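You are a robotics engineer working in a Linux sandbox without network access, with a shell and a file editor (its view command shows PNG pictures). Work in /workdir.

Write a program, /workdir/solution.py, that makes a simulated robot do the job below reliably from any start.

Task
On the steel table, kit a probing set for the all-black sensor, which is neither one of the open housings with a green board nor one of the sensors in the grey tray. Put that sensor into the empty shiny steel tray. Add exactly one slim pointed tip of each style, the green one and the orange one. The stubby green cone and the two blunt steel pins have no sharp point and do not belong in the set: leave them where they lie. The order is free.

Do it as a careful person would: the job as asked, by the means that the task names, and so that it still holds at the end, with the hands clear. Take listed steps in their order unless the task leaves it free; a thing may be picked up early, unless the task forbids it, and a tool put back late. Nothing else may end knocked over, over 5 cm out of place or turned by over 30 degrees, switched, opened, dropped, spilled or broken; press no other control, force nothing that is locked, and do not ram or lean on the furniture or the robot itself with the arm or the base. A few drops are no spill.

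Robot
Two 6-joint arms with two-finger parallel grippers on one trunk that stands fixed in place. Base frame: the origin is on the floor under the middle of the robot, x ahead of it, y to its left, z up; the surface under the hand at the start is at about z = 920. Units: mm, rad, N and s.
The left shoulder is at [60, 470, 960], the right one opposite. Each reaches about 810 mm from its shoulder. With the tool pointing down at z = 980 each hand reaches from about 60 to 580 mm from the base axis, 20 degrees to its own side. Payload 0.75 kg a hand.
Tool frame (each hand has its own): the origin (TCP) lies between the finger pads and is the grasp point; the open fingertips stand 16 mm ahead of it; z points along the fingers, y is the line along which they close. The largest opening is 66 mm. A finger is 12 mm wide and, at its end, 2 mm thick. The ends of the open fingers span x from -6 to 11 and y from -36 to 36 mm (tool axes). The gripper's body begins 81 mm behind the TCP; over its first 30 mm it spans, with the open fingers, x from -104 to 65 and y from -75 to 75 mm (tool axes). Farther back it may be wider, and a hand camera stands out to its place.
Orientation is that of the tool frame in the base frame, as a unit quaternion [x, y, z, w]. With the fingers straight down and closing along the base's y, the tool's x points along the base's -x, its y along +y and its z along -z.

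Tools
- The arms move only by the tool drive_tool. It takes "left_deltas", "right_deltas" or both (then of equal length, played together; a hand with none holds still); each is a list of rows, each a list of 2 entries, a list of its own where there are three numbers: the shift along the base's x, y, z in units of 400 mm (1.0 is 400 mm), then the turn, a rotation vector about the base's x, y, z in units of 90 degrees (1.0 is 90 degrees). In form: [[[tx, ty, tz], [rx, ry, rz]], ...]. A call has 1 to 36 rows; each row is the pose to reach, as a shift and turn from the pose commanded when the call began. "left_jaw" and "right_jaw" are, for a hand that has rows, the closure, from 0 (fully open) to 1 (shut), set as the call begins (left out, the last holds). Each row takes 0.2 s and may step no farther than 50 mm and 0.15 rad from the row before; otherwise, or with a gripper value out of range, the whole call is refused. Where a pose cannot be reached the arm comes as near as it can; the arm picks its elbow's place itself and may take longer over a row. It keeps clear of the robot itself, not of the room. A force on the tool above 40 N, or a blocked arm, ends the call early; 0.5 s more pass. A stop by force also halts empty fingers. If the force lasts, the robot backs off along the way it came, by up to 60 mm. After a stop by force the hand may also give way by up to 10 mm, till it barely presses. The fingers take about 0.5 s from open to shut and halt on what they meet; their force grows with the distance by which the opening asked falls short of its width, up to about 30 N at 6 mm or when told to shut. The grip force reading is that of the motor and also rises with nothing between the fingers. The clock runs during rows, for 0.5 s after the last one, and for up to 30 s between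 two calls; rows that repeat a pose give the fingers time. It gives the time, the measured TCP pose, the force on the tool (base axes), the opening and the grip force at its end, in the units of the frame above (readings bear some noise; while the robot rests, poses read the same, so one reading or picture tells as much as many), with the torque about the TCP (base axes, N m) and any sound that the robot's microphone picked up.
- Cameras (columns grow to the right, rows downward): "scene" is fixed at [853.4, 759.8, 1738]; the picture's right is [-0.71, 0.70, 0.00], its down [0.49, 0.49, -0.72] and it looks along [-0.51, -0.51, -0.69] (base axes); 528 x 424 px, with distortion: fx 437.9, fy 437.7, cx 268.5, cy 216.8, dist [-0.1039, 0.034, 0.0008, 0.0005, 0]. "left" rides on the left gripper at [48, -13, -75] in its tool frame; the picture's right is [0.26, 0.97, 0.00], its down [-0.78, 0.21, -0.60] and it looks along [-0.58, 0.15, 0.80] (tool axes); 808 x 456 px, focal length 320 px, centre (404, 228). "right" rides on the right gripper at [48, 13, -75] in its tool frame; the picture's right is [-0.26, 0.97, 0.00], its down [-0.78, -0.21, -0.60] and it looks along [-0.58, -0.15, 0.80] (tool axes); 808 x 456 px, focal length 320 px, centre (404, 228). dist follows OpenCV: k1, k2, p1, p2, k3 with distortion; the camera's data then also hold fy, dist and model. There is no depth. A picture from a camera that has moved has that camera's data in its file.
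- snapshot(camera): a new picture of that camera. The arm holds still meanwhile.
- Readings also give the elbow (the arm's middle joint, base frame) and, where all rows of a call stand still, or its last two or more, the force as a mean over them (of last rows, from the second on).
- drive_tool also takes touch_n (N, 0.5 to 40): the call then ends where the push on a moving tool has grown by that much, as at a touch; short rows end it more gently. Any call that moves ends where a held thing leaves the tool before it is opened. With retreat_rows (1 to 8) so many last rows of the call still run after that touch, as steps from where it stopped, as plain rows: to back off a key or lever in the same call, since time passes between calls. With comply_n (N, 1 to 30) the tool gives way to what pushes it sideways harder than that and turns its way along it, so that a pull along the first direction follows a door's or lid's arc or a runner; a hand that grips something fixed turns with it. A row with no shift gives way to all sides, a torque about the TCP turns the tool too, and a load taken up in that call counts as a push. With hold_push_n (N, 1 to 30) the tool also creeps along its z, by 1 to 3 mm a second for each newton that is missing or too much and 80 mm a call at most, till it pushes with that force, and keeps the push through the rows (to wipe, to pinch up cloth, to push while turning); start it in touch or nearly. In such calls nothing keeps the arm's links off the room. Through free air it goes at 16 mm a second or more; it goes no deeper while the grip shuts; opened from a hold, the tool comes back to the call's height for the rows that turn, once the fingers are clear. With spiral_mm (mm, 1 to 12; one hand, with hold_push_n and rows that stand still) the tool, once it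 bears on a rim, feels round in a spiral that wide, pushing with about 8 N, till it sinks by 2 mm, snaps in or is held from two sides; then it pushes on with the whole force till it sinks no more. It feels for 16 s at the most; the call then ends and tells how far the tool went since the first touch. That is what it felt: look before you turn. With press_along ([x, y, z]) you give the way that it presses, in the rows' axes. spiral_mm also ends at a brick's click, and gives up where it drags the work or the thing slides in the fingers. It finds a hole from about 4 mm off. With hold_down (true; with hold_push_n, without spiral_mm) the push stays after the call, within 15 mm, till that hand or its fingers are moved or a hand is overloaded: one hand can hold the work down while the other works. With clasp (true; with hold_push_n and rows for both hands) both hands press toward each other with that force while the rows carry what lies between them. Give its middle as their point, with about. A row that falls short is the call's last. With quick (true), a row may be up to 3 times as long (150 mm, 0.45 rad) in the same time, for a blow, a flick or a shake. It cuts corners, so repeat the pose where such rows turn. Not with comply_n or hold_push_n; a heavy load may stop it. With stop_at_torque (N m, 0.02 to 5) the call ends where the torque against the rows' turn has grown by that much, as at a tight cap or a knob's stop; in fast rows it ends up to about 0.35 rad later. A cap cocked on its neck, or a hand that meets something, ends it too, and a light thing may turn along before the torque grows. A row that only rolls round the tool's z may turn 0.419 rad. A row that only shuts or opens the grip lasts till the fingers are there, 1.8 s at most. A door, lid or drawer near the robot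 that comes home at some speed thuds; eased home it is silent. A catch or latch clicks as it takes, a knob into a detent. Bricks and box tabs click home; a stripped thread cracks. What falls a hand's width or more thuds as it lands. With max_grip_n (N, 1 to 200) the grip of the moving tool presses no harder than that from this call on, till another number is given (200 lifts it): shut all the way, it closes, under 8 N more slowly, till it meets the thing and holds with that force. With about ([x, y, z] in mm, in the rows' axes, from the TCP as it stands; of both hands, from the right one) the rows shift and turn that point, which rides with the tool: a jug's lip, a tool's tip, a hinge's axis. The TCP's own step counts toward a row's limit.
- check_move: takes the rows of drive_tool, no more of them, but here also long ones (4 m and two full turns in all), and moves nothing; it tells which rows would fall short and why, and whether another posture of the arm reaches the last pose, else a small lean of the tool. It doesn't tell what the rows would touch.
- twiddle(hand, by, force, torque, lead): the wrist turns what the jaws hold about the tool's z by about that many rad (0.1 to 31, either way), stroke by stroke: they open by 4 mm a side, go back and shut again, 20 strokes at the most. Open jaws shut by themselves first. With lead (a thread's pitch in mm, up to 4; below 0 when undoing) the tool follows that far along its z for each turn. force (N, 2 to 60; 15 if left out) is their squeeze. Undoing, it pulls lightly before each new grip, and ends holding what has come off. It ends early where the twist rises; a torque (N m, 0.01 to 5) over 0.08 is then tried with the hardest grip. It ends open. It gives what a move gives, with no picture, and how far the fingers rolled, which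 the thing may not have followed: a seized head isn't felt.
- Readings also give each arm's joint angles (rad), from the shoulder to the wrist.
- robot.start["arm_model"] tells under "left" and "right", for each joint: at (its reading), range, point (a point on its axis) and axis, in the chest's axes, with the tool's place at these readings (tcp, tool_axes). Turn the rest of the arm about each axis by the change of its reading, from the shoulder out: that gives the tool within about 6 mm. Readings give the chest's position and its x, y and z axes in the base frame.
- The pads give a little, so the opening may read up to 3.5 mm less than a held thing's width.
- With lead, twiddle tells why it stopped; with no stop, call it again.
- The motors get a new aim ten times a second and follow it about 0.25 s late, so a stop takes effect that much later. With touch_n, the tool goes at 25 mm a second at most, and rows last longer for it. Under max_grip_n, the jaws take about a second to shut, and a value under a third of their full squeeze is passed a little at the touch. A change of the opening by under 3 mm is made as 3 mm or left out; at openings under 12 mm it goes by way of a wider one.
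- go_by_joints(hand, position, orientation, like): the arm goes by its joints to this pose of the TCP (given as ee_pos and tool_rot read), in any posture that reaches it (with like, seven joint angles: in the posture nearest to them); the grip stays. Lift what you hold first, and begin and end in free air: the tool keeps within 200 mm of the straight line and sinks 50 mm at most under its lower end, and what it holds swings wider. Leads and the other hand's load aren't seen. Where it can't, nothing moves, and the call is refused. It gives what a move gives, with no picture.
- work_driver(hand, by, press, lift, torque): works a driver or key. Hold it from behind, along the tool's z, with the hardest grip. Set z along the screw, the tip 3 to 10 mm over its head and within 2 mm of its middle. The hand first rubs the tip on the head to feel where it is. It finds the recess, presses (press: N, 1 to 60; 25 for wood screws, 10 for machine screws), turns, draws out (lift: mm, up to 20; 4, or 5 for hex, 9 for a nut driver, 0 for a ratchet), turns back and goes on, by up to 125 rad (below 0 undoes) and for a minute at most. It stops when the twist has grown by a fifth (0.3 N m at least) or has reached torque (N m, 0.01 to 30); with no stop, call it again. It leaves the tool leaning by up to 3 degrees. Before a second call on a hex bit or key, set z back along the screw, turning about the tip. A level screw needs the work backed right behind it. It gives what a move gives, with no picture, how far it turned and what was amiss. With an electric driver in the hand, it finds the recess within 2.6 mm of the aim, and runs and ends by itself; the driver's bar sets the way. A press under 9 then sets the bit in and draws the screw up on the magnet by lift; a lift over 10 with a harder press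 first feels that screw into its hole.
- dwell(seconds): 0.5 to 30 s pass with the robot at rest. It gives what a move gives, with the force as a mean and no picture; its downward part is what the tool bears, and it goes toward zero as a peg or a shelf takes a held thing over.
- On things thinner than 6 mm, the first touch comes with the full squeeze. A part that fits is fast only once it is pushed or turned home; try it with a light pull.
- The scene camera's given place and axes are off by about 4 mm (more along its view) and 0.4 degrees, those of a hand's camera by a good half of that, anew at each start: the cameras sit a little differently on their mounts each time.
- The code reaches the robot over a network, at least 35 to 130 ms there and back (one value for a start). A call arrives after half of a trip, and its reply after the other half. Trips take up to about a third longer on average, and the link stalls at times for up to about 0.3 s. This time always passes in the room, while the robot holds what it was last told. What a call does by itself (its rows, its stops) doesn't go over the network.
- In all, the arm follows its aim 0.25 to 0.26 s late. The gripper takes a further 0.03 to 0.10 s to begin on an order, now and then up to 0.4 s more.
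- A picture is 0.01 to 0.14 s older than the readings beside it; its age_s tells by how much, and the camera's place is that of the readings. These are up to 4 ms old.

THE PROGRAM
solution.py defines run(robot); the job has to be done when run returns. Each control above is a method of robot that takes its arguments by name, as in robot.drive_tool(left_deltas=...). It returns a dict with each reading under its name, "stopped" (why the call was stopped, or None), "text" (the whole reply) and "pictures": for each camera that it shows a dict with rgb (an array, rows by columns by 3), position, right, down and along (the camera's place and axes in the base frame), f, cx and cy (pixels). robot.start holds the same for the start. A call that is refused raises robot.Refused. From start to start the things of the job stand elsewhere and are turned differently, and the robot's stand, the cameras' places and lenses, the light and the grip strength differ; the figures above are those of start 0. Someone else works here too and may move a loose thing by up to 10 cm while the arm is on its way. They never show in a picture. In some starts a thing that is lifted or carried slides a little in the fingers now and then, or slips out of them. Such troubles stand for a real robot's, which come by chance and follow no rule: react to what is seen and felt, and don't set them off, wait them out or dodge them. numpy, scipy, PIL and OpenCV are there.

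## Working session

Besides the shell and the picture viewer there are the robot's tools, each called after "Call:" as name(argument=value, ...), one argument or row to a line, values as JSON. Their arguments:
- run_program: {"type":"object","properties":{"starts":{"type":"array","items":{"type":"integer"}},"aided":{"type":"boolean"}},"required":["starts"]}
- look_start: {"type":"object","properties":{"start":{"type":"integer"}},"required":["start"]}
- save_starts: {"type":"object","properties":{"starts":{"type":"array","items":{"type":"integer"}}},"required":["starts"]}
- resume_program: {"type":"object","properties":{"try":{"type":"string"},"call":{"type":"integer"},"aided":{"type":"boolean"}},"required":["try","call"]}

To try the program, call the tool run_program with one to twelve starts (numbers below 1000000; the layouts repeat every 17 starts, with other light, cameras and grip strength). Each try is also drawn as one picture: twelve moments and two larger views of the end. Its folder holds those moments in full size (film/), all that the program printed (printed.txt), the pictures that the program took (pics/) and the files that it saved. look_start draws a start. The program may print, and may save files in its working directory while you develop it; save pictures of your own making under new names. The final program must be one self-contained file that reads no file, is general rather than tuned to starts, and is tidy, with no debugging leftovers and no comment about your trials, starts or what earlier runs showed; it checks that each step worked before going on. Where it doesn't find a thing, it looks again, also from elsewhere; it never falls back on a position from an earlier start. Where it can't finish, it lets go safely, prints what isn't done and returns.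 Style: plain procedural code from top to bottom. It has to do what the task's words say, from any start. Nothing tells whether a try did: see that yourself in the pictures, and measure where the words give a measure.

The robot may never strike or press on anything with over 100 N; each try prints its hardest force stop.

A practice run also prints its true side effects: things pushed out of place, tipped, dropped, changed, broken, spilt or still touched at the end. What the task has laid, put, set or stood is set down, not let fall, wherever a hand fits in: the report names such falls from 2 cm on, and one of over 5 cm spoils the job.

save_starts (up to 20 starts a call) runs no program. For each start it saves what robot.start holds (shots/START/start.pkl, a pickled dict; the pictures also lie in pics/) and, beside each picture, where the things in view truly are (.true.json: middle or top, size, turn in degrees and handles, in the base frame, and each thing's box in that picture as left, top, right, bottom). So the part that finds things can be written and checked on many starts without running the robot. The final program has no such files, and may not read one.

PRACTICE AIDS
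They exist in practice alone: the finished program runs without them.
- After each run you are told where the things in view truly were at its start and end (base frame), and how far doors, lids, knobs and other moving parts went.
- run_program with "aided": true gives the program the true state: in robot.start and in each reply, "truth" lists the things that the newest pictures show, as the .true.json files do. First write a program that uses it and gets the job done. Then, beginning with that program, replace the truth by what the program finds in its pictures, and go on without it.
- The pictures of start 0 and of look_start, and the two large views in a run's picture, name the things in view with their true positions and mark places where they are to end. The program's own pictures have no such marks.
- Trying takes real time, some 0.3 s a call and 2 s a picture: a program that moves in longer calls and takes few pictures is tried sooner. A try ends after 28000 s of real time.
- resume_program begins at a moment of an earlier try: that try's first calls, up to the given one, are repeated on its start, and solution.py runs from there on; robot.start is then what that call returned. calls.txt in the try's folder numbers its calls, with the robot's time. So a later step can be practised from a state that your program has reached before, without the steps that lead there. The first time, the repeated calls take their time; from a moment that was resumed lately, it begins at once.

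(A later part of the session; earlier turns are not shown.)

```bash
cd /workdir && ls && cat build.py && cat src/a_head.py src/b_see.py
```

```text
a.out
b.out
ba.py
build.py
cal.pkl
dev.py
e1.py
fing.py
fits.pkl
kin.py
lib.py
m.py
m0.png
m1.png
m2.png
mont.py
old
pics
runs
shots
solution.py
src
start0
t1.out
t1.py
t10.py
t11.py
t12.py
t13.py
t14.py
t15.py
t16.py
t17.py
t18.py
t19.py
t1a.out
t1b.out
t2.py
t20.py
t21.py
t22.py
t23.py
t24.py
t25.py
t26.py
t27.py
t28.py
t29.py
t3.out
t3.py
t30.py
t31.py
t32.py
t33.py
t34.py
t35.py
t36.py
t37.py
t4.py
t5.py
t6.py
t7.py
t8.py
t9.py
z.png
z.py
z1.png
z2.png
import glob,sys
final='final' in sys.argv
out=[]
for f in sorted(glob.glob('/workdir/src/*.py')):
    if final and 'z_debug' in f: continue
    t=open(f).read()
    if final: t=''.join(l for l in t.splitlines(True) if '# DEBUG' not in l)
    out.append(t.strip('\n'))
open('/workdir/solution.py','w').write('\n\n\n'.join(out)+'\n')
"""Kit the all-black sensor and the green and the orange tip into the steel tray.

Things are found by fitting their shapes to the pictures: first in the scene camera, then ever
closer in the hand cameras, which also show how far each arm's readings are off. Each grasp and
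each place in the tray is chosen for reach and clearance. Lengths are in mm, angles in rad.
A pose is a dict with 'pos' and 'rot'; a thing is a pose with a 'name' and, if it has tumbled,
with the direction in its own frame that now points 'up'.
"""
import cv2
import numpy as np
from scipy.spatial import ConvexHull
from scipy.spatial.transform import Rotation

TABLE = 920.0
UP = np.array([0.0, 0.0, 1.0])
KIT = ('green tip', 'orange tip', 'sensor')
TRAY_HALF = np.array([109.0, 89.0])
TRAY_CORNERS = TRAY_HALF * [[1, 1], [-1, 1], [-1, -1], [1, -1], [1, 1]]
TRAY_HEIGHT, TRAY_FLOOR = 50.0, 4.0
BEAD, CREASE = 1.5, 2.2                     # half widths of the tray's rim and of its inner edges
OPENING = 66.0
PAD = np.array([3.0, 0.0, 8.0])             # where the fingers hold a thing, in the tool frame


# ---------------------------------------------------------------- geometry and shapes

def turn(vector):
    return Rotation.from_rotvec(vector).as_matrix()


def turn_between(start, end):
    return Rotation.from_matrix(end @ start.T).as_rotvec()


def angle_between(start, end):
    return np.linalg.norm(turn_between(start, end))


def heading_of(vector):
    return np.arctan2(vector[..., 1], vector[..., 0])


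def level_unit(heading):
    return np.array([np.cos(heading), np.sin(heading), 0.0])


def wrapped(angle):
    return (angle + np.pi) % (2 * np.pi) - np.pi


def uprighting(direction):
    """The least turn that stands a unit vector upright, as a rotation vector."""
    axis = np.cross(direction, UP)
    return axis / (np.linalg.norm(axis) + 1e-9) * np.arccos(np.clip(direction[2], -1, 1))


def placed(points, pose):
    return points @ pose['rot'].T + pose['pos']


def seen_from(points, pose):
    return (points - pose['pos']) @ pose['rot']


def carried(thing, start, end):
    """A thing or pose after riding along with a frame that went from one pose to another."""
    return dict(thing, pos=placed(seen_from(thing['pos'], start), end), rot=end['rot'] @ start['rot'].T @ thing['rot'])


def shifted(pose, shift):
    return dict(pose, pos=pose['pos'] + shift)


def block(xs, ys, zs):
    return np.array([[x, y, z] for x in xs for y in ys for z in zs], float)


def ring(centre, radius, axis, count=16):
    """Points on a circle round the x, y or z axis (0, 1 or 2)."""
    angles = np.arange(count) * 2 * np.pi / count
    return np.roll(np.c_[0 * angles, np.cos(angles), np.sin(angles)], axis, 1) * radius + centre


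# Shapes are lists of convex parts. The sensor's origin is under its port, a tip's in its hub.
SENSOR = [
    np.vstack([block((-20.5, 20.5), (-13, 47), (0, 30)), block((-18.5, 18.5), (-11, 45), (33.5,))]),
    block((-18, 18), (-47, -13), (1, 25.5)),
    np.vstack([ring([x, 14, z], 13, 2) for x in (-39, 39) for z in (0, 17)] + [block((-20, 20), (-11, 39), (0, 17))]),
    np.vstack([ring([0, 0, z], 9.7, 2) for z in (33, 47)]),
    np.vstack([ring([0, 0, z], 7.5, 2) for z in (47, 72.5)]),
]
TIP = [
    np.vstack([ring([x, 0, 0], radius, 0) for x, radius in ((-8.8, 7), (-7.8, 8), (7.8, 8), (8.8, 7))]),
    np.vstack([ring([8.8, 0, 0], 6.1, 0), ring([36, 0, 0], 1, 0)]),
]
SHAPES = {'sensor': SENSOR, 'green tip': TIP, 'orange tip': TIP}
FINGER = [
    np.vstack([block((-2, 8), (0, 2), (16,)), block((-14, 22), (0, 21), (-58,))]),
    np.vstack([ring([18, y, -51], 11, 1, 8) for y in (2, 22)]),
    block((-21, 20), (2, 23), (-55, -75)),
]
HAND_BODY = [
    block((-22, 22), (-76, 76), (-72, -100)),
    np.vstack([block((55,), (-25, 25), (-71,)), block((20, 66), (-25, 25), (-83, -95))]),
    block((-104, -30), (-25, 25), (-90, -138)),
    block((-35, 35), (-35, 35), (-100, -200)),
]


def fingers(gap):
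    return [(part + [0, gap / 2, 0]) * [1, side, 1] for side in (-1, 1) for part in FINGER]


def parts_of(thing):
    return [placed(part, thing) for part in SHAPES[thing['name']]]


def upward(thing):
    """The direction that points straight up when a thing rests."""
    return thing['rot'] @ thing.get('up', UP)


def stature(thing):
    """The height of a thing's origin above what it rests on."""
    return 0.0 if thing['name'] == 'tray' else -(np.vstack(SHAPES[thing['name']]) @ thing.get('up', UP)).min()


def swollen(parts, by):
    return [(part[:, None] + block(*[(-by, by)] * 3)).reshape(-1, 3) for part in parts]


def in_tray(tray, thing):
    """Whether a thing lies wholly between the tray's walls, down on its floor."""
    corners = seen_from(np.vstack(parts_of(thing)), tray)
    return (np.abs(corners[:, :2]) < TRAY_HALF + 6).all() and corners[:, 2].min() < 20

# ---------------------------------------------------------------- pictures

def project(view, points):
    local = (points - view['pos']) @ view['axes'].T
    x, y = np.moveaxis(local[..., :2] / np.maximum(local[..., 2:], 2.0), -1, 0)
    if view['dist'].any():
        k1, k2, p1, p2, k3 = view['dist']
        r = np.minimum(x * x + y * y, 2.0)
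        grow = 1 + k1 * r + k2 * r ** 2 + k3 * r ** 3
        x, y = x * grow + 2 * p1 * x * y + p2 * (r + 2 * x * x), y * grow + p1 * (r + 2 * y * y) + 2 * p2 * x * y
    return np.stack([x, y], -1) * view['focal'] + view['centre']


def back_project(view, pixels, height):
    """Where the rays through these pixels meet the level plane at this height."""
    flat = (np.asarray(pixels, float).reshape(-1, 1, 2) - view['centre']) / view['focal']
    rays = np.c_[cv2.undistortPoints(flat, np.eye(3), view['dist'])[:, 0], np.ones(len(flat))] @ view['axes']
    return view['pos'] + rays * (height - view['pos'][2]) / np.minimum(rays[:, 2:], -1e-3)


def pixels_per_mm(view, point):
    return view['focal'][0] / max((point - view['pos']) @ view['axes'][2], 30)


def sample(image, pixels):
    flat = pixels.astype(np.float32).reshape(len(pixels), -1, 2)
    return cv2.remap(image, flat, None, cv2.INTER_LINEAR).reshape(pixels.shape[:-1] + image.shape[2:])


def paint(view, parts):
    """The mask of the pixels that these convex parts cover."""
    mask = np.zeros(view['rgb'].shape[:2], np.uint8)
    for part in parts:
        pixels = np.clip(project(view, part), -20000, 20000)
        cv2.fillConvexPoly(mask, cv2.convexHull(np.round(pixels * 8).astype(np.int32)), 1, shift=3)
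    return mask


def make_view(picture, hidden, tilt_doubt, height_doubt):
    """A picture with its camera and the layers that the fits use; `hidden` parts mask it.

    The doubts say how far the camera's tilt and height may be off.
    """
    view = dict(rgb=picture['rgb'], pos=np.array(picture['position'], float),
                axes=np.array([picture['right'], picture['down'], picture['along']], float),
                focal=np.array([picture['f'], picture.get('fy', picture['f'])]),
                centre=np.array([picture['cx'], picture['cy']]) - 0.5,
                dist=np.array(picture.get('dist', np.zeros(5)), float),
                tilt_doubt=tilt_doubt, height_doubt=height_doubt)
    clear = 1 - cv2.dilate(paint(view, hidden), np.ones((7, 7)))
    clear[:3], clear[-3:], clear[:, :3], clear[:, -3:] = 0, 0, 0, 0
    view['clear'] = clear.astype(np.float32)
    rgb = cv2.GaussianBlur(picture['rgb'].astype(np.float32), (0, 0), 0.7)
    grey = rgb.mean(2)
    steel = (clear > 0) & (grey > np.percentile(grey[clear > 0], 45)) & (grey < 235)
    white = np.median(rgb[steel], 0) if steel.any() else np.ones(3)
    red, green, blue = np.moveaxis(rgb * np.float32(white.mean() / white), 2, 0)
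    floor = 0.25 * np.float32(white.mean())
    view['dark'] = -np.log(grey + floor / 2)
    view['vivid'] = np.ptp([red, green, blue], axis=0) / (6 * floor)
    view['green'] = np.clip(np.minimum(green - red, 1.3 * (green - blue)) / (green + floor), 0, 1)
    view['orange'] = np.clip(np.minimum(1.2 * (red - green), 4 * (green - blue)) / (red + floor), 0, 1)
    return view


def slopes(layer, blur):
    smooth = cv2.GaussianBlur(layer, (0, 0), blur)
    return np.dstack([cv2.Sobel(smooth, cv2.CV_32F, 1, 0), cv2.Sobel(smooth, cv2.CV_32F, 0, 1)]) / 8


# ---------------------------------------------------------------- fitting shapes to edges

# The layer in which a thing's edges show, and the slope of a faint edge there.
EDGES = {'tray': ('dark', 0.015), 'sensor': ('dark', 0.04), 'green tip': ('vivid', 0.02), 'orange tip': ('vivid', 0.02)}


def outline(view, parts, count=160):
    """Evenly spread points on the silhouette of convex parts, with their outward normals in the picture."""
    hulls = []
    for part in parts:
        pixels = project(view, part)
        order = cv2.convexHull(pixels.astype(np.float32), returnPoints=False).ravel()
        sides = np.roll(pixels[order], -1, 0) - pixels[order]
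        lengths = np.linalg.norm(sides, axis=1) + 1e-9
        hulls.append((part[order], pixels[order], lengths, sides[:, ::-1] * [1, -1] / lengths[:, None]))
    spacing = sum(hull[2].sum() for hull in hulls) / (2 * count)
    points, normals = [], []
    for corners, _, lengths, outward in hulls:
        ends = np.cumsum(lengths)
        along = np.arange(spacing / 2, ends[-1], spacing)
        side = np.searchsorted(ends, along)
        share = ((ends[side] - along) / lengths[side])[:, None]
        points.append(corners[side] * share + np.roll(corners, -1, 0)[side] * (1 - share))
        normals.append(outward[side])
    points, normals = np.vstack(points), np.vstack(normals)
    beyond = project(view, points) + 0.7 * normals
    outside = [(beyond @ outward.T - (pixels * outward).sum(1)).max(1) > 0 for _, pixels, _, outward in hulls]
    free = np.flatnonzero(np.all(outside, 0))
    free = free[np.sort(np.unique(np.round(beyond[free] / spacing) @ [1, 1j], return_index=True)[1])]
    return points[free], normals[free]


def tray_edges(view, tray):
    """Points and normals on both flanks of the tray's bright rim and of the dark creases that are in sight."""
    eye = (view['pos'] - tray['pos']) @ tray['rot']
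    lines = [(np.r_[a, 0], np.r_[a, TRAY_HEIGHT], 4, 0.5) for a in TRAY_CORNERS[:4]]
    for a, b in zip(TRAY_CORNERS, TRAY_CORNERS[1:]):
        foot = 0 if eye[:2] @ (a + b) > (a + b) @ (a + b) / 2 else TRAY_FLOOR / 2
        lines.append((np.r_[a, foot], np.r_[b, foot], 16, CREASE))
        lines.append((np.r_[a, TRAY_HEIGHT], np.r_[b, TRAY_HEIGHT], 20, -BEAD))
    points = np.vstack([np.linspace(a, b, count + 2)[1:-1] for a, b, count, _ in lines])
    ways = np.vstack([np.tile(b - a, (count, 1)) for a, b, count, _ in lines])
    widths = np.concatenate([np.full(count, width) for _, _, count, width in lines])[:, None]
    at_rim = points + (eye - points) * (TRAY_HEIGHT - points[:, 2:]) / np.maximum(eye[2] - points[:, 2:], 1)
    seen = (np.abs(at_rim[:, :2]) < TRAY_HALF + 0.01).all(1)
    seen |= ((np.abs(points[:, :2]) > TRAY_HALF - 0.01) & (eye[:2] * np.sign(points[:, :2]) > TRAY_HALF)).any(1)
    across = np.cross(ways, points - eye)
    across /= np.linalg.norm(across, axis=1)[:, None]
    sides = project(view, placed(points + ways / 200, tray)) - project(view, placed(points, tray))
    normals = sides[:, ::-1] * [1, -1] / (np.linalg.norm(sides, axis=1)[:, None] + 1e-9)
    flanks = [placed(points + side * widths * across, tray)[seen] for side in (1, -1)]
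    return np.vstack(flanks), np.vstack([normals[seen], -normals[seen]])


def edges_of(view, thing):
    """The edge points of a thing that lie in the clear part of a picture, and their share of all."""
    if thing['name'] == 'tray':
        points, normals = tray_edges(view, thing)
    else:
        points, normals = outline(view, parts_of(thing))
    clear = sample(view['clear'], project(view, points)) > 0.99
    return points[clear], normals[clear], clear.mean()


def edge_evidence(view, thing, pixels, normals, offsets):
    """How much the picture looks like this thing's edge at each offset along each normal (0 to 1)."""
    layer, faint = EDGES[thing['name']]
    if 'slopes ' + layer not in view:
        view['slopes ' + layer] = slopes(view[layer], 0.6) * view['clear'][..., None]
    slope = sample(view['slopes ' + layer], pixels[:, None] + offsets[:, None] * normals[:, None])
    size = np.linalg.norm(slope, axis=2) + 1e-6
    agree = np.maximum(-(slope * normals[:, None]).sum(2) / size, 0)
    return agree ** 6 * size / (size + faint)


def fit(view, thing, reach, prior):
    """Move a thing till its edges lie on the picture's, seeking `reach` mm far at first.

    `prior(thing)` gives the rows and misses that say what is known of its pose beforehand.
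    The result holds its score (0 to 1) and the share of its outline that was in sight.
    """
    thing = dict(thing, score=0.0, share=0.0)
    scale = pixels_per_mm(view, thing['pos'])
    for width in np.geomspace(max(reach * scale, 3.0), 1.5, 9):
        points, normals, _ = edges_of(view, thing)
        if len(points) < 20:
            return thing
        pixels = project(view, points)
        offsets = np.arange(-np.ceil(1.5 * width), np.ceil(1.5 * width) + 0.1, 0.5)
        evidence = edge_evidence(view, thing, pixels, normals, offsets) ** 3
        slope = np.stack([((project(view, points + step) - pixels) * normals).sum(1) for step in np.eye(3)], 1)
        rows = np.c_[slope, np.cross(points - thing['pos'], slope)]
        known, miss = prior(thing)
        change = np.zeros(6)
        for narrow in (0.7, 0.55, 0.4):
            near = evidence * np.exp(-0.5 * ((offsets - (rows @ change)[:, None]) / (narrow * width)) ** 2)
            total = near.sum(1) + 1e-9
            weight = total / (total + 0.1) * 0.12 / (max(0.25 * width, 0.6) ** 2 + (0.5 * scale) ** 2)
            change = np.linalg.solve(rows.T * weight @ rows + known.T @ known + np.diag([1e-4] * 3 + [0.1] * 3),
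                                     rows.T * weight @ (near @ offsets / total) + known.T @ miss)
        thing['pos'], thing['rot'] = thing['pos'] + change[:3], turn(change[3:]) @ thing['rot']
    points, normals, thing['share'] = edges_of(view, thing)
    if len(points) >= 20:
        evidence = edge_evidence(view, thing, project(view, points), normals, np.linspace(-1, 1, 9) * max(1.5, scale))
        thing['score'] = evidence.max(1).mean()
    return thing


def resting(view, height, known=None):
    """The prior of a thing that rests level with its origin at this height, and near its known pose if it has one."""
    def prior(thing):
        normal, sight = upward(thing), view['pos'] - thing['pos']
        rows = np.array([[0, 0, 0, 0, 1, 0], [0, 0, 0, -1, 0, 0], np.r_[-normal, np.cross(normal, sight)]])
        miss = np.r_[-normal[:2], view['pos'][2] - height - normal @ sight]
        doubt = [view['tilt_doubt'], view['tilt_doubt'], view['height_doubt']]
        if known is not None:
            rows = np.vstack([rows, np.eye(6)[[0, 1, 5]]])
            miss = np.r_[miss, (known['pos'] - thing['pos'])[:2], turn_between(thing['rot'], known['rot'])[2]]
            doubt += [20, 20, 0.15]
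        return rows / np.c_[doubt], miss / doubt
    return prior


def grounded(thing):
    """The prior of a thing that lies any way up with its lowest corner on the table."""
    corners = np.vstack(parts_of(thing))
    low = corners[corners[:, 2].argmin()]
    return np.r_[UP, np.cross(low - thing['pos'], UP)][None] / 4, np.array([TABLE - low[2]]) / 4


# ---------------------------------------------------------------- finding the things

def top_view(view, layer, height, centre, radius, cell):
    """A layer seen from above on a level plane: its values, where they are clear, and their places."""
    steps = np.arange(-radius, radius + 1, cell)
    places = np.dstack(np.meshgrid(centre[0] + steps, centre[1] + steps, [height]))
    pixels = project(view, places)
    blur = max(0.4 * cell * pixels_per_mm(view, np.r_[centre[:2], height]), 0.3)
    ahead = (places - view['pos']) @ view['axes'][2] > 20
    return sample(cv2.GaussianBlur(view[layer], (0, 0), blur), pixels), ahead * sample(view['clear'], pixels), places


def peaks(scores, apart, count):
    """The indices of the highest local maxima of a map."""
    rows, cols = np.nonzero((scores >= cv2.dilate(scores, np.ones((apart, apart)))) & (scores > 0))
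    order = np.argsort(-scores[rows, cols])[:count]
    return list(zip(rows[order], cols[order]))


def dark_spots(view, centre, radius, count):
    """Places where something of the sensor's size is darker than what lies round it."""
    dark, clear, places = top_view(view, 'dark', TABLE + 20, centre, radius + 80, 4.0)
    inner, outer = (cv2.GaussianBlur(np.dstack([dark * clear, clear]), (0, 0), blur) for blur in (5, 14))
    contrast = inner[..., 0] / (inner[..., 1] + 1e-4) - outer[..., 0] / (outer[..., 1] + 1e-4)
    contrast *= (inner[..., 1] > 0.4) & (np.abs(places[..., :2] - centre[:2]).max(2) <= radius)
    return [places[cell] for cell in peaks(np.float32(contrast - 0.03), 15, count)]


def swung(view, thing, spin):
    """A thing turned about the camera."""
    return dict(thing, pos=view['pos'] + turn(spin) @ (thing['pos'] - view['pos']), rot=turn(spin) @ thing['rot'])


def sweep(view, guesses, slack, count):
    """Swing each guess up to `slack` mm across the line of sight; returns those that meet the most edges."""
    name, sight = guesses[0]['name'], guesses[0]['pos'] - view['pos']
    layer, faint = EDGES[name]
    order = 2 if name == 'tray' else 1
    slope = -slopes(view[layer], 0.8) @ np.complex64([1, 1j]) * view['clear']
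    field = (slope / (np.abs(slope) + 1e-6)) ** order * np.abs(slope) / (np.abs(slope) + faint)
    pitch = max(slack / 10, 2.5)
    blur = 0.8 * pitch * pixels_per_mm(view, guesses[0]['pos'])
    field = cv2.GaussianBlur(np.dstack([field.real, field.imag]), (0, 0), blur)
    steps = np.arange(-slack, slack + 0.1, pitch) / np.linalg.norm(sight)
    spins = np.dstack(np.meshgrid(steps, steps)).reshape(-1, 2) @ np.linalg.svd(sight[None])[2][1:]
    swings = turn(spins)
    ranked = []
    for guess in guesses:
        points, normals, _ = edges_of(view, guess)
        if len(points) < 20:
            continue
        wanted = (normals[::2] @ [1, 1j]) ** order
        seen = sample(field, project(view, (points[::2] - view['pos']) @ swings.transpose(0, 2, 1) + view['pos']))
        scores = (seen[..., 0] @ wanted.real + seen[..., 1] @ wanted.imag) / (len(wanted) + 10)
        ranked += [(scores.reshape(len(steps), -1)[cell], guess, spins.reshape(len(steps), -1, 3)[cell])
                   for cell in peaks(np.float32(scores.reshape(len(steps), -1)), 5, 2)]
    return [swung(view, guess, spin) for _, guess, spin in sorted(ranked, key=lambda entry: -entry[0])[:count]]


def track(view, thing):
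    """Matches of a thing whose pose is known but for the camera's error."""
    sight = thing['pos'] - view['pos']
    distance = np.linalg.norm(sight)
    guesses = [swung(view, thing, sight / distance * view['tilt_doubt'] * k) for k in (-2, -1, 0, 1, 2)]
    guesses = sweep(view, guesses, 14 + 2 * view['tilt_doubt'] * distance, 4) + [thing]
    return [fit(view, guess, 7, resting(view, thing['pos'][2], thing)) for guess in guesses]


def find_trays(view, centre, radius):
    """Matches of the tray within this radius: its rim is sought from above, then all is fitted."""
    cell, border = 3.0, 50
    dark, clear, places = top_view(view, 'dark', TABLE + TRAY_HEIGHT, centre, radius + border * cell, cell)
    slope = slopes(dark, 0.6)
    size = np.linalg.norm(slope, axis=2) + 1e-6
    clear = cv2.erode(np.float32(clear > 0.99), np.ones((3, 3)))
    slack = 3 + 2 * int(view['tilt_doubt'] > 0.04)
    span = len(dark) - 2 * border
    headings = np.radians(np.arange(0, 180, 3))
    scores = np.zeros((len(headings), span, span), np.float32)
    for index, heading in enumerate(headings):
        for axis in (0, 1):
            across, along = (level_unit(heading + k * np.pi / 2)[:2] for k in (axis, axis + 1))
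            evidence = (slope @ np.float32(across) / size) ** 8 * size / (size + 0.03)
            evidence = np.where(clear, cv2.dilate(evidence, np.ones((slack, slack))), np.float32(0.15))
            line = np.outer(np.linspace(-0.95, 0.95, 16), along) * TRAY_HALF[1 - axis]
            for side in (-1, 1):
                cells = border + np.round((line + side * TRAY_HALF[axis] * across) / cell).astype(int)
                scores[index] += np.sqrt(sum(evidence[y:y + span, x:x + span] for x, y in cells) / 16)
    trays = []
    for row, col in peaks(scores.max(0), 5, 5):
        guess = dict(name='tray', pos=np.r_[places[row + border, col + border, :2], TABLE],
                     rot=turn(UP * headings[scores[:, row, col].argmax()]))
        trays.append(fit(view, guess, 3 + slack, resting(view, TABLE)))
    return trays


def find_sensors(view, centre, radius):
    """Matches of the sensor's shape, standing on its base, within this radius."""
    sensors = []
    for spot in dark_spots(view, centre, radius, 2 + int(radius / 50)):
        rots = [turn(UP * heading) for heading in np.radians(np.arange(0, 360, 12))]
        guesses = [dict(name='sensor', rot=rot, pos=np.r_[spot[:2], TABLE] - 8 * rot[:, 1]) for rot in rots]
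        sensors += [fit(view, guess, 6, resting(view, TABLE)) for guess in sweep(view, guesses, 28, 3)]
    return [sensor for sensor in sensors if np.abs(sensor['pos'] - centre)[:2].max() < radius + 20]


def find_tumbled(view, centre, radius):
    """Matches of the sensor's shape, lying any way but on its base, within this radius."""
    corners = np.vstack(SENSOR)
    middle, sensors = corners.mean(0), []
    for spot in dark_spots(view, centre, radius, 2 + int(radius / 150)):
        sight, guesses = spot - view['pos'], []
        for rot in Rotation.random(3000, 0).as_matrix():
            height = TABLE + ((middle - corners) @ rot[2]).max()
            pos = spot + sight * (height - spot[2]) / sight[2] - rot @ middle
            guesses.append(dict(name='sensor', rot=rot, pos=pos))
        sensors += [fit(view, fit(view, guess, 7, grounded), 4, grounded) for guess in sweep(view, guesses, 25, 25)]
    return [dict(sensor, up=sensor['rot'][2], score=0.95 * sensor['score'])
            for sensor in sensors if sensor['rot'][2, 2] < 0.98]


def find_tips(view, name, centre, radius, height, known=None):
    """Matches of a slim tip of this colour that lies at this height, scored by how well they cover the colour.

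    They may also cover only its bright core, which sets a tip apart from its reflection in the steel.
    """
    layer = view[name.split()[0]] * view['clear']
    _, labels, stats, middles = cv2.connectedComponentsWithStats(np.uint8(layer > 0.15))
    tips = []
    whole = (stats[:, :2] > 3).all(1) & (stats[:, :2] + stats[:, 2:4] < np.subtract(layer.shape[::-1], 3)).all(1)
    for label in np.flatnonzero(whole & (stats[:, cv2.CC_STAT_AREA] >= 8)):
        spot = back_project(view, middles[label], height)[0]
        area = stats[label, cv2.CC_STAT_AREA] / pixels_per_mm(view, spot) ** 2
        if np.linalg.norm((spot - centre)[:2]) > radius or not 60 < area < 2500:
            continue
        patch = labels == label
        colour, vivid = np.percentile(layer[patch], 75), np.percentile(view['vivid'][patch], 85)
        blobs = [patch & (layer > share * colour) for share in (0.45, 0.65)]
        cores = [patch & (view['vivid'] > share * vivid) for share in (0.45, 0.6)]
        rots, guesses = [turn(UP * heading) for heading in np.radians(np.arange(0, 360, 15))], []
        for masks in (blobs, cores):
            spot = back_project(view, np.argwhere(masks[1]).mean(0)[::-1], height)[0]
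            around = [dict(name=name, rot=rot, pos=spot - 6 * rot[:, 0]) for rot in rots]
            guesses += sorted(around, key=lambda guess: -overlap(view, guess, masks))[:3]
            if known is not None:
                guesses.append(dict(known, pos=spot - 6 * known['rot'][:, 0]))
        for guess in guesses:
            tip = fit(view, guess, 4, resting(view, height))
            as_before = known is not None and tip['rot'][:, 0] @ known['rot'][:, 0] > 0.9
            covered = max(overlap(view, tip, blobs), 0.9 * overlap(view, tip, cores))
            tips.append(dict(tip, score=covered * min(1, colour / 0.3) + 0.05 * as_before))
    return tips


def cover(view, thing):
    """The mask of the clear pixels that a thing covers."""
    return (paint(view, parts_of(thing)) > 0) & (view['clear'] > 0)


def overlap(view, thing, blobs):
    """The best intersection over union of a thing's picture with one of these masks."""
    shape = cover(view, thing)
    return max(np.count_nonzero(shape & blob) / max(np.count_nonzero(shape | blob), 1) for blob in blobs)


def all_black(view, thing):
    """Whether a thing's picture is much darker than what lies round it and shows no green board."""
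    shape = cover(view, thing)
    around = (cv2.dilate(np.uint8(shape), np.ones((15, 15))) > shape) & (view['clear'] > 0)
    darker = np.percentile(view['dark'][shape], 70) - np.percentile(view['dark'][around], 30)
    thing['darker'], thing['green'] = darker, (view['green'][shape] > 0.12).mean()  # DEBUG
    return darker > 0.3 and (view['green'][shape] > 0.12).mean() < 0.05


def best_of(view, matches, least_score, least_share):
    """The best of the matches that convince, or None."""
    good = [match for match in matches if match['score'] >= least_score and match['share'] >= least_share
            and (match['name'] != 'sensor' or all_black(view, match))]
    merits = [match['score'] * min(1, 0.5 + match['share']) * match.get('credit', 1) for match in good]
    return good[np.argmax(merits)] if good else None
```

```bash
cd /workdir && cat src/c_move.py src/d_plan.py
```

```text
# ---------------------------------------------------------------- the arms

JOINTS = [0, 1, 3, 4, 5, 6]                 # the six real joints among the seven readings
REACH = 572.0                               # from shoulder to wrist; beyond it friction trips the force stop
HAND_LENGTH = 200.0
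LAG = np.array([[-3, -47, -14, -2, -7, -4], [3, -6, 4, 2, 4, 4]]) / 1000    # aim minus angle, going down and up


def forward(arm, joints):
    """The tool's place, its axes and its Jacobian at these joint angles."""
    rot, shift, axes, points = np.eye(3), np.zeros(3), [], []
    for axis, point, step in zip(arm['axes'], arm['points'], turn(arm['axes'] * (joints - arm['zero'])[:, None])):
        axes.append(rot @ axis)
        points.append(rot @ point + shift)
        shift = shift + rot @ (point - step @ point)
        rot = rot @ step
    pos = rot @ arm['home']['pos'] + shift
    return pos, rot @ arm['home']['rot'], np.c_[np.cross(axes, pos - np.array(points)), axes].T


def inverse(arm, pos, rot, joints):
    """The joint angles near the given ones that bring the tool nearest to a pose."""
    weight = np.repeat([1.0, HAND_LENGTH], 3)
    for _ in range(40):
        at, facing, jacobian = forward(arm, joints)
        miss = weight * np.r_[pos - at, turn_between(facing, rot)]
        if np.linalg.norm(miss) < 0.05:
            break
        jacobian = jacobian * weight[:, None]
        step = np.linalg.solve(jacobian.T @ jacobian + 25 * np.eye(6), jacobian.T @ miss)
        joints = np.clip(joints + step / max(1, np.abs(step).max() / 0.4), *arm['range'].T)
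    return joints


def posture(arm, pos, rot):
    """The joint angles, elbow up, for a pose as the arm reads it."""
    bearing = heading_of(pos - HAND_LENGTH * rot[:, 2] - arm['shoulder'])
    roll, mirror = wrapped(bearing - heading_of(rot[:, 1]) + np.pi / 2), np.sign(arm['axes'][0, 2])
    return inverse(arm, pos, rot, np.array([mirror * bearing, 0.5, 1.2, 0, 1.3, mirror * roll]))


def make_arm(start, hand):
    """An arm's state. 'shift' and 'twist' turn its readings into the pose that the cameras show."""
    model, chest = start['arm_model'][hand], np.array(start['chest position'])
    axes, points = np.array(model['axis'])[JOINTS], np.array(model['point'])[JOINTS] + chest
    home = dict(pos=model['tcp'] + chest, rot=Rotation.from_matrix(np.transpose(model['tool_axes'])).as_matrix())
    arm = dict(hand=hand, axes=axes / np.linalg.norm(axes, axis=1)[:, None], points=points, shoulder=points[1],
               zero=np.array(model['at'])[JOINTS], range=np.array(model['range'])[JOINTS], home=home, lag=LAG.copy(),
               shift=np.zeros(3), twist=np.eye(3), aligned=False, parked=False, holds=None)
    note(arm, start)
    guess_aim(arm)
    arm['eye'] = seen_from(np.array(start['pictures'][hand]['position']), arm)
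    arm['gaze'] = np.array(start['pictures'][hand]['along']) @ arm['rot']
    return arm


def note(arm, reply):
    """Take over the readings of a reply."""
    hand = arm['hand']
    arm['pos'] = np.array(reply[hand + '_ee_pos'])
    arm['rot'] = Rotation.from_quat(reply[hand + '_tool_rot']).as_matrix()
    arm['joints'] = inverse(arm, arm['pos'], arm['rot'], np.array(reply[hand + '_joint angles'])[JOINTS])
    arm['gap'] = reply[hand + '_finger_gap']


def sag(arm, pos):
    """How far each joint stays behind its aim with the tool at this place, going down and going up."""
    return arm['lag'] * [1, np.linalg.norm((pos - arm['shoulder'])[:2]) / 500, 1, 1, 1, 1]


def guess_aim(arm):
    """Take the joints' aims to be what holds the arm where it is; the next moves will show the rest."""
    arm['aim'], arm['guessed'] = arm['joints'] + sag(arm, arm['pos']).mean(0), np.ones(6, bool)


def tool(arm):
    return dict(pos=arm['pos'] + arm['shift'], rot=arm['twist'] @ arm['rot'])


def attitude(heading, lean=0.0):
    """Fingers down, leaning toward a heading, with the camera behind them."""
    return turn(UP * heading) @ turn([0, -lean, 0]) @ np.diag([-1.0, 1.0, -1.0])


def bearing_of(arm, point):
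    return heading_of(point - arm['shoulder'])


def stretch(arm, pos, rot):
    """The distance from shoulder to wrist with the tool in one pose or in many."""
    return np.linalg.norm(pos - arm['shift'] - HAND_LENGTH * rot[..., 2] @ arm['twist'] - arm['shoulder'], axis=-1)


def within_reach(arm, pose):
    """The pose, leaning outward and at last drawn in as far as the arm needs it."""
    outward = level_unit(bearing_of(arm, pose['pos']))
    pos, rot = pose['pos'], pose['rot']
    while stretch(arm, pos, rot) > REACH + 10 and np.linalg.norm(pos - pose['pos']) < 400:
        if rot[2, 2] < -0.6:
            rot = turn(0.02 * np.cross(outward, UP)) @ rot
        else:
            pos = pos - 3 * outward
    return dict(pos=pos, rot=rot)


def play(robot, arm, aims, **options):
    """Send the poses of a run of joint aims as rows; returns whether they ran to their end."""
    poses = [forward(arm, arm['aim'])[:2]]
    for aim in aims:
        (pos, rot), (end, facing) = poses[-1], forward(arm, aim)[:2]
        spin = turn_between(rot, facing)
        count = int(max(np.linalg.norm(end - pos) / 48, np.linalg.norm(spin) / 0.145)) + 1
        poses += [(pos + share * (end - pos), turn(share * spin) @ rot) for share in np.arange(1, count + 1) / count]
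    for first in range(0, len(poses) - 1, 20):
        pos, rot = poses[first]
        rows = [[((end - pos) / 400).tolist(), (turn_between(rot, facing) / (np.pi / 2)).tolist()]
                for end, facing in poses[first + 1:first + 21]]
        try:
            reply = robot.drive_tool(**{arm['hand'] + '_deltas': rows + rows[-1:]}, **options)
        except robot.Refused as refusal:
            reply = dict(stopped=str(refusal))
        if reply['stopped']:
            print('STOP', arm['hand'], reply['stopped'], '|', arm['holds'] and arm['holds']['name'], reply.get(arm['hand'] + '_ee_pos'), reply.get(arm['hand'] + '_wrist_force'))  # DEBUG
            note(arm, robot.dwell(seconds=1.0))
            guess_aim(arm)
            return False
        note(arm, reply)
        debug_reply(arm, reply)  # DEBUG
    arm['aim'] = aims[-1]
    return True


def learn_lag(arm, start, run):
    """After a free move, correct the lag or the guessed aim of each joint that ended with a clear run."""
    for joint in np.flatnonzero((np.abs(run) > 0.015) & ((arm['joints'] - start) * np.sign(run) > 0.008)):
        side = int(run[joint] > 0)
        surplus = arm['aim'][joint] - arm['joints'][joint] - sag(arm, arm['pos'])[side, joint]
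        if arm['guessed'][joint]:
            arm['aim'][joint] -= surplus
            arm['guessed'][joint] = False
        else:
            arm['lag'][side, joint] += 0.5 * np.clip(surplus, -0.02, 0.02)


def drive(robot, arm, pose, step=30.0, touching=False):
    """Move the tool straight to a pose, aiming each joint ahead by its lag; returns whether it ran to its end."""
    pos, rot = pose['pos'] - arm['shift'], arm['twist'].T @ pose['rot']
    start, end = arm['joints'], posture(arm, pos, rot)
    reached, facing, _ = forward(arm, end)
    if np.linalg.norm(reached - pos) > 10 or angle_between(facing, rot) > 0.1:
        print('   UNREACHABLE', pose['pos'].round())  # DEBUG
        return False
    count = int(max(np.linalg.norm(pos - arm['pos']) / step, np.abs(end - start).max() / 0.09)) + 3
    joints, lag, run, aims = start, arm['aim'] - start, np.zeros(6), []
    for share in np.sin(np.arange(1, count + 1) / count * np.pi / 2) ** 2:
        at = arm['pos'] + share * (pos - arm['pos'])
        change = inverse(arm, at, forward(arm, start + share * (end - start))[1], joints) - joints
        run = np.where(change * run > 0, run + change, change)
        down, up = sag(arm, at)
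        missing = np.where(change > 0, up, down) - lag
        lag = lag + missing * np.minimum(np.abs(change) / 0.003, 1) * ((missing * change > 0) | (np.abs(run) > 0.03))
        joints = joints + change
        aims.append(joints + lag)
    arm['parked'] = False
    entry = dict(hand=arm['hand'], start=start, aim=arm['aim'].copy(), aims=aims, end=end, run=run, touching=touching, lag=arm['lag'].copy(), guessed=arm['guessed'].copy(), holds=arm['holds'] and arm['holds']['name'])  # DEBUG
    if not play(robot, arm, aims):
        return False
    print('   move', arm['hand'][0], count, pose['pos'].round(), 'miss', (arm['pos'] - pos).round(1), np.degrees(turn_between(rot, arm['rot'])).round(1), 'stretch', stretch(arm, **{k: pose[k] for k in ('pos', 'rot')}).round(), 'gap', arm['gap'])  # DEBUG
    DBG['moves'].append(dict(entry, got=arm['joints'], pos=arm['pos'], want=pos, shoulder=arm['shoulder']))  # DEBUG
    if not touching:
        learn_lag(arm, start, run)
    return True


def set_fingers(robot, arm, gap):
    if abs(arm['gap'] - gap) > 3 or gap == 0:
        play(robot, arm, [arm['aim']] * 3, **{arm['hand'] + '_jaw': float(1 - gap / OPENING)})


def rise(robot, arm, height):
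    """Lift the tool to at least this height."""
    pose = tool(arm)
    if pose['pos'][2] < height - 8:
        return drive(robot, arm, within_reach(arm, shifted(pose, UP * (height - pose['pos'][2]))), 20)
    return True


def park(robot, arm):
    """Take the hand up and to its own side, clear of the work and of the scene camera's view."""
    if not arm['parked']:
        rise(robot, arm, TABLE + 150)
        drive(robot, arm, dict(pos=arm['shoulder'] + [270, 0, 150], rot=attitude(0)))
        arm['parked'] = True

# ---------------------------------------------------------------- choosing grasps and places

# Where a thing can be pinched, in its own frame: a point, the axis of the round part or the normal of the
# flat faces there, the width, and where the point lies from the tool at the last look before closing in.
HUB = dict(point=np.zeros(3), axis=0, round=True, width=16.0, stand_off=np.array([0, 0, 45]))
PORT = dict(point=np.array([0, 0, 59]), axis=2, round=True, width=19.5, stand_off=np.array([-32, 0, 72]))
FLATS = [dict(point=np.array(point), axis=axis, round=False, width=width, stand_off=np.array([-15, 0, 65]))
         for point, axis, width in (((0, -35, 13), 0, 36), ((0, -35, 13), 2, 24.5), ((0, 36, 17), 2, 33.5),
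                                    ((39, 14, 8.5), 2, 17), ((-39, 14, 8.5), 2, 17))]
SPREAD, RELEASE = 24.0, 11.0                # by how much the fingers open wider than that to come and to let go
SENSOR_LEAN = 0.58                          # lets the arm reach the sensor and the tray alike
SENSOR_ROOM = 145.0                         # the length of the tray that the tips leave free for it


def faces_of(parts):
    return [np.unique(ConvexHull(part).equations.round(3), axis=0) for part in parts]


def distances(faces, points):
    """About the distance of each point from convex parts; below 0 inside them."""
    return np.min([(points @ planes[:, :3].T + planes[:, 3]).max(1) for planes in faces], 0)


def cloud(thing):
    """Points all through a thing."""
    grid = block(*[np.arange(-48, 73, 8)] * 3)
    return np.vstack(parts_of(thing) + [placed(grid[distances(faces_of(SHAPES[thing['name']]), grid) < 0.5], thing)])


def obstacles(things, but=None):
    """Points on the tray's walls and all through the other things."""
    rim = np.vstack([np.linspace(a, b, 30) for a, b in zip(TRAY_CORNERS, TRAY_CORNERS[1:])])
    points = [placed(np.c_[rim, np.full(len(rim), z)], things['tray']) for z in (12, 32, TRAY_HEIGHT + BEAD)]
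    return np.vstack(points + [cloud(things[name]) for name in KIT if name != but and things[name] is not None])


def strain(arm, pos, rot):
    """The cost of a stretched or cramped arm and of a wrist near the end of its roll."""
    length = stretch(arm, pos, rot)
    roll = np.abs(wrapped(bearing_of(arm, pos) - heading_of(rot[..., 1]) + np.pi / 2))
    return ((np.maximum(length - REACH + 12, 0) / 12) ** 2 + 100 * (length > REACH + 26) + 100 * (length < 200)
            + 0.3 * roll ** 2 + 100 * (roll > 2.6))


def crowding(room, wanted):
    """The cost of having less room than is wanted."""
    return 10 * np.maximum(1 - room / wanted, 0) ** 2 + 100 * (room < 1)


def cheapest(options, more_cost):
    """Of (cost, pose) options the one that is cheapest with a further cost added, or None if all are too dear."""
    best, least = None, 60.0
    for cost, pose in sorted(options, key=lambda option: option[0])[:3000]:
        if cost >= least:
            break
        cost += more_cost(pose)
        if cost < least:
            best, least = dict(pose, cost=cost), cost
    return best


def grasp_options(arm, thing, grip):
    """(cost, pose) options for one grip, with the fingers leaning every way and closing a little askew."""
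    axis, point = thing['rot'][:, grip['axis']], placed(grip['point'], thing)
    upright = grip is PORT and axis[2] > 0.85
    skews = [0] if upright else np.add.outer((0, np.pi), np.arange(-0.6, 0.61, 0.15)).ravel()
    lean, heading, skew = block(np.arange(0.02, 1.25, 0.08), np.radians(np.arange(0, 360, 10)), skews).T
    along = np.c_[np.sin(lean) * np.cos(heading), np.sin(lean) * np.sin(heading), -np.cos(lean)]
    square = np.cross(axis, along) if grip['round'] else axis - along * (along @ axis)[:, None]
    square /= np.linalg.norm(square, axis=1)[:, None] + 1e-9
    closing = np.cos(skew)[:, None] * square + np.sin(skew)[:, None] * np.cross(along, square)
    rots = np.stack([np.cross(closing, along), closing, along], -1)
    places = point - rots @ PAD
    askew = (closing @ axis) ** 2 if grip['round'] else 1 - (closing @ axis) ** 2
    lowest = places[:, 2] + (rots[:, 2] @ np.vstack(fingers(grip['width'] + SPREAD)).T).min(1)
    digging = np.maximum(thing['pos'][2] - stature(thing) - 1 - lowest, 0)
    costs = (((lean - SENSOR_LEAN * upright) / 0.25) ** 2 + askew / 0.18 ** 2 + (digging / 1.4) ** 2
             + strain(arm, places, rots) + 3 * (not grip['round']))
    if 'up' in thing:
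        costs += (np.arccos(np.clip(-along @ thing['rot'][:, 2], -1, 1)) / 0.4) ** 2
    return [(cost, dict(pos=pos, rot=rot, grip=grip)) for cost, pos, rot in zip(costs, places, rots) if cost < 60]


def plan_grasp(arm, things, name):
    """The tool's pose for pinching a thing, with its grip; None if this arm has none."""
    thing = things[name]
    grips = [HUB] if name != 'sensor' else [PORT] + FLATS * ('up' in thing)
    others, own, keep_apart = obstacles(things, name), cloud(thing), {}
    for width in {grip['width'] for grip in grips}:
        hand = fingers(width + SPREAD) + HAND_BODY
        between = block((-2, 8), (-width / 2 - SPREAD / 2, width / 2 + SPREAD / 2), (16, -58))
        keep_apart[width] = ((faces_of(hand + [between]), others), (faces_of(hand), own))

    def more_cost(pose):
        way = np.outer((0, 0.4, 0.8, 1.2), pose['grip']['stand_off'])
        room = [min(distances(hand, seen_from(points, pose) + back).min() for back in way)
                for hand, points in keep_apart[pose['grip']['width']]]
        below = placed(np.vstack(HAND_BODY), pose)[:, 2].min() - TABLE
        return crowding(room[0], 14) + crowding(room[1], 7) + crowding(below, 35)
    return cheapest([option for grip in grips for option in grasp_options(arm, thing, grip)], more_cost)


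def ways_down(arm):
    """(cost, axes) for the tool: so that its load lies about as it lay or, if it had tumbled, more upright."""
    load, rot = arm['holds'], arm['source']['rot']
    if 'up' in load:
        righting = uprighting(rot @ load['rot'][:, 2])
        return [(np.sum(((1 - share) * righting / 0.4) ** 2), turn(share * righting) @ rot)
                for share in np.linspace(0, 1, 9)]
    stiffness = 0.06 if load['name'] == 'sensor' else 0.15
    return [((tilt / stiffness) ** 2, rot @ turn([0, tilt, 0])) for tilt in (0, -0.08, 0.08, -0.16, 0.16, -0.28, 0.28)]


def plan_place(arm, things, name):
    """The tool's pose for setting the held thing on the tray's floor; None if this arm finds no room."""
    tray, shape, hand = things['tray'], parts_of(arm['holds']), fingers(arm['grip']['width'] + RELEASE) + HAND_BODY
    spots = block(np.arange(-90, 91, 9), np.arange(-72, 73, 9), (0,))
    taken = np.array([x for other in kitted(things) for x in seen_from(np.vstack(parts_of(things[other])), tray)[:, 0]])
    options = []
    for way_cost, way in ways_down(arm):
        height = -(np.vstack(shape) @ way[2]).min()
        if height + (np.vstack(hand) @ way[2]).min() < -4 or height + (np.vstack(HAND_BODY) @ way[2]).min() < 20:
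            continue
        for heading in np.radians(np.arange(0, 360, 15)):
            rot = turn(UP * heading) @ way
            reaches = np.vstack(shape) @ rot.T @ tray['rot']
            room = np.minimum(TRAY_HALF - spots[:, :2] - reaches[:, :2].max(0),
                              TRAY_HALF + spots[:, :2] + reaches[:, :2].min(0)).min(1)
            places = placed(spots, tray) + UP * (TRAY_FLOOR + height)
            costs = way_cost + crowding(room, 26 if name == 'sensor' else 22) + strain(arm, places, rot)
            if 'sensor' not in kitted(things) + [name]:
                ends = [np.minimum(side * spots[:, 0] + (side * reaches[:, 0]).min(), (side * taken).min(initial=999))
                        for side in (-1, 1)]
                costs += (np.maximum(SENSOR_ROOM - TRAY_HALF[0] - np.maximum(*ends), 0) / 22) ** 2
            options += [(cost, dict(pos=pos, rot=rot)) for cost, pos in zip(costs, places) if cost < 60]
    hand, load, points = faces_of(hand), faces_of(shape), obstacles(things)

    def more_cost(pose):
        near = seen_from(points, pose)
        return crowding(distances(hand, near).min(), 18) + crowding(distances(load, near).min(), 20)
    return cheapest(options, more_cost)


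def hang(arm, rot):
    """How far the fingers, or what they hold, reach below the tool when it faces this way."""
    parts = fingers(arm['gap']) + (parts_of(arm['holds']) if arm['holds'] else [])
    return -(np.vstack(parts) @ rot[2]).min()


def safe_height(arm, things, pose):
    """The height at which the tool passes over all that lies on its way to a pose."""
    start, tops = tool(arm), [TABLE + 35]
    if things['tray'] is not None:
        points = obstacles(things)
        way = np.linspace(start['pos'], pose['pos'], 20)
        apart = np.linalg.norm(points[:, None, :2] - way[:, :2], axis=2).min(1)
        tops += list(points[apart < np.where(points[:, 2] > TABLE + 55, 60, 110), 2])
    return max(tops) + 26 + max(hang(arm, start['rot']), hang(arm, pose['rot']))


def travel(job, arm, pose):
    """Go to a pose over whatever is in the way; returns whether nothing stopped the arm."""
    robot, pose = job['robot'], within_reach(arm, pose)
    height = safe_height(arm, job['things'], pose)
    if not rise(robot, arm, height):
        return False
    above = within_reach(arm, shifted(pose, UP * (height - pose['pos'][2])))
    return (pose['pos'][2] > height - 8 or drive(robot, arm, above)) and drive(robot, arm, pose)
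```

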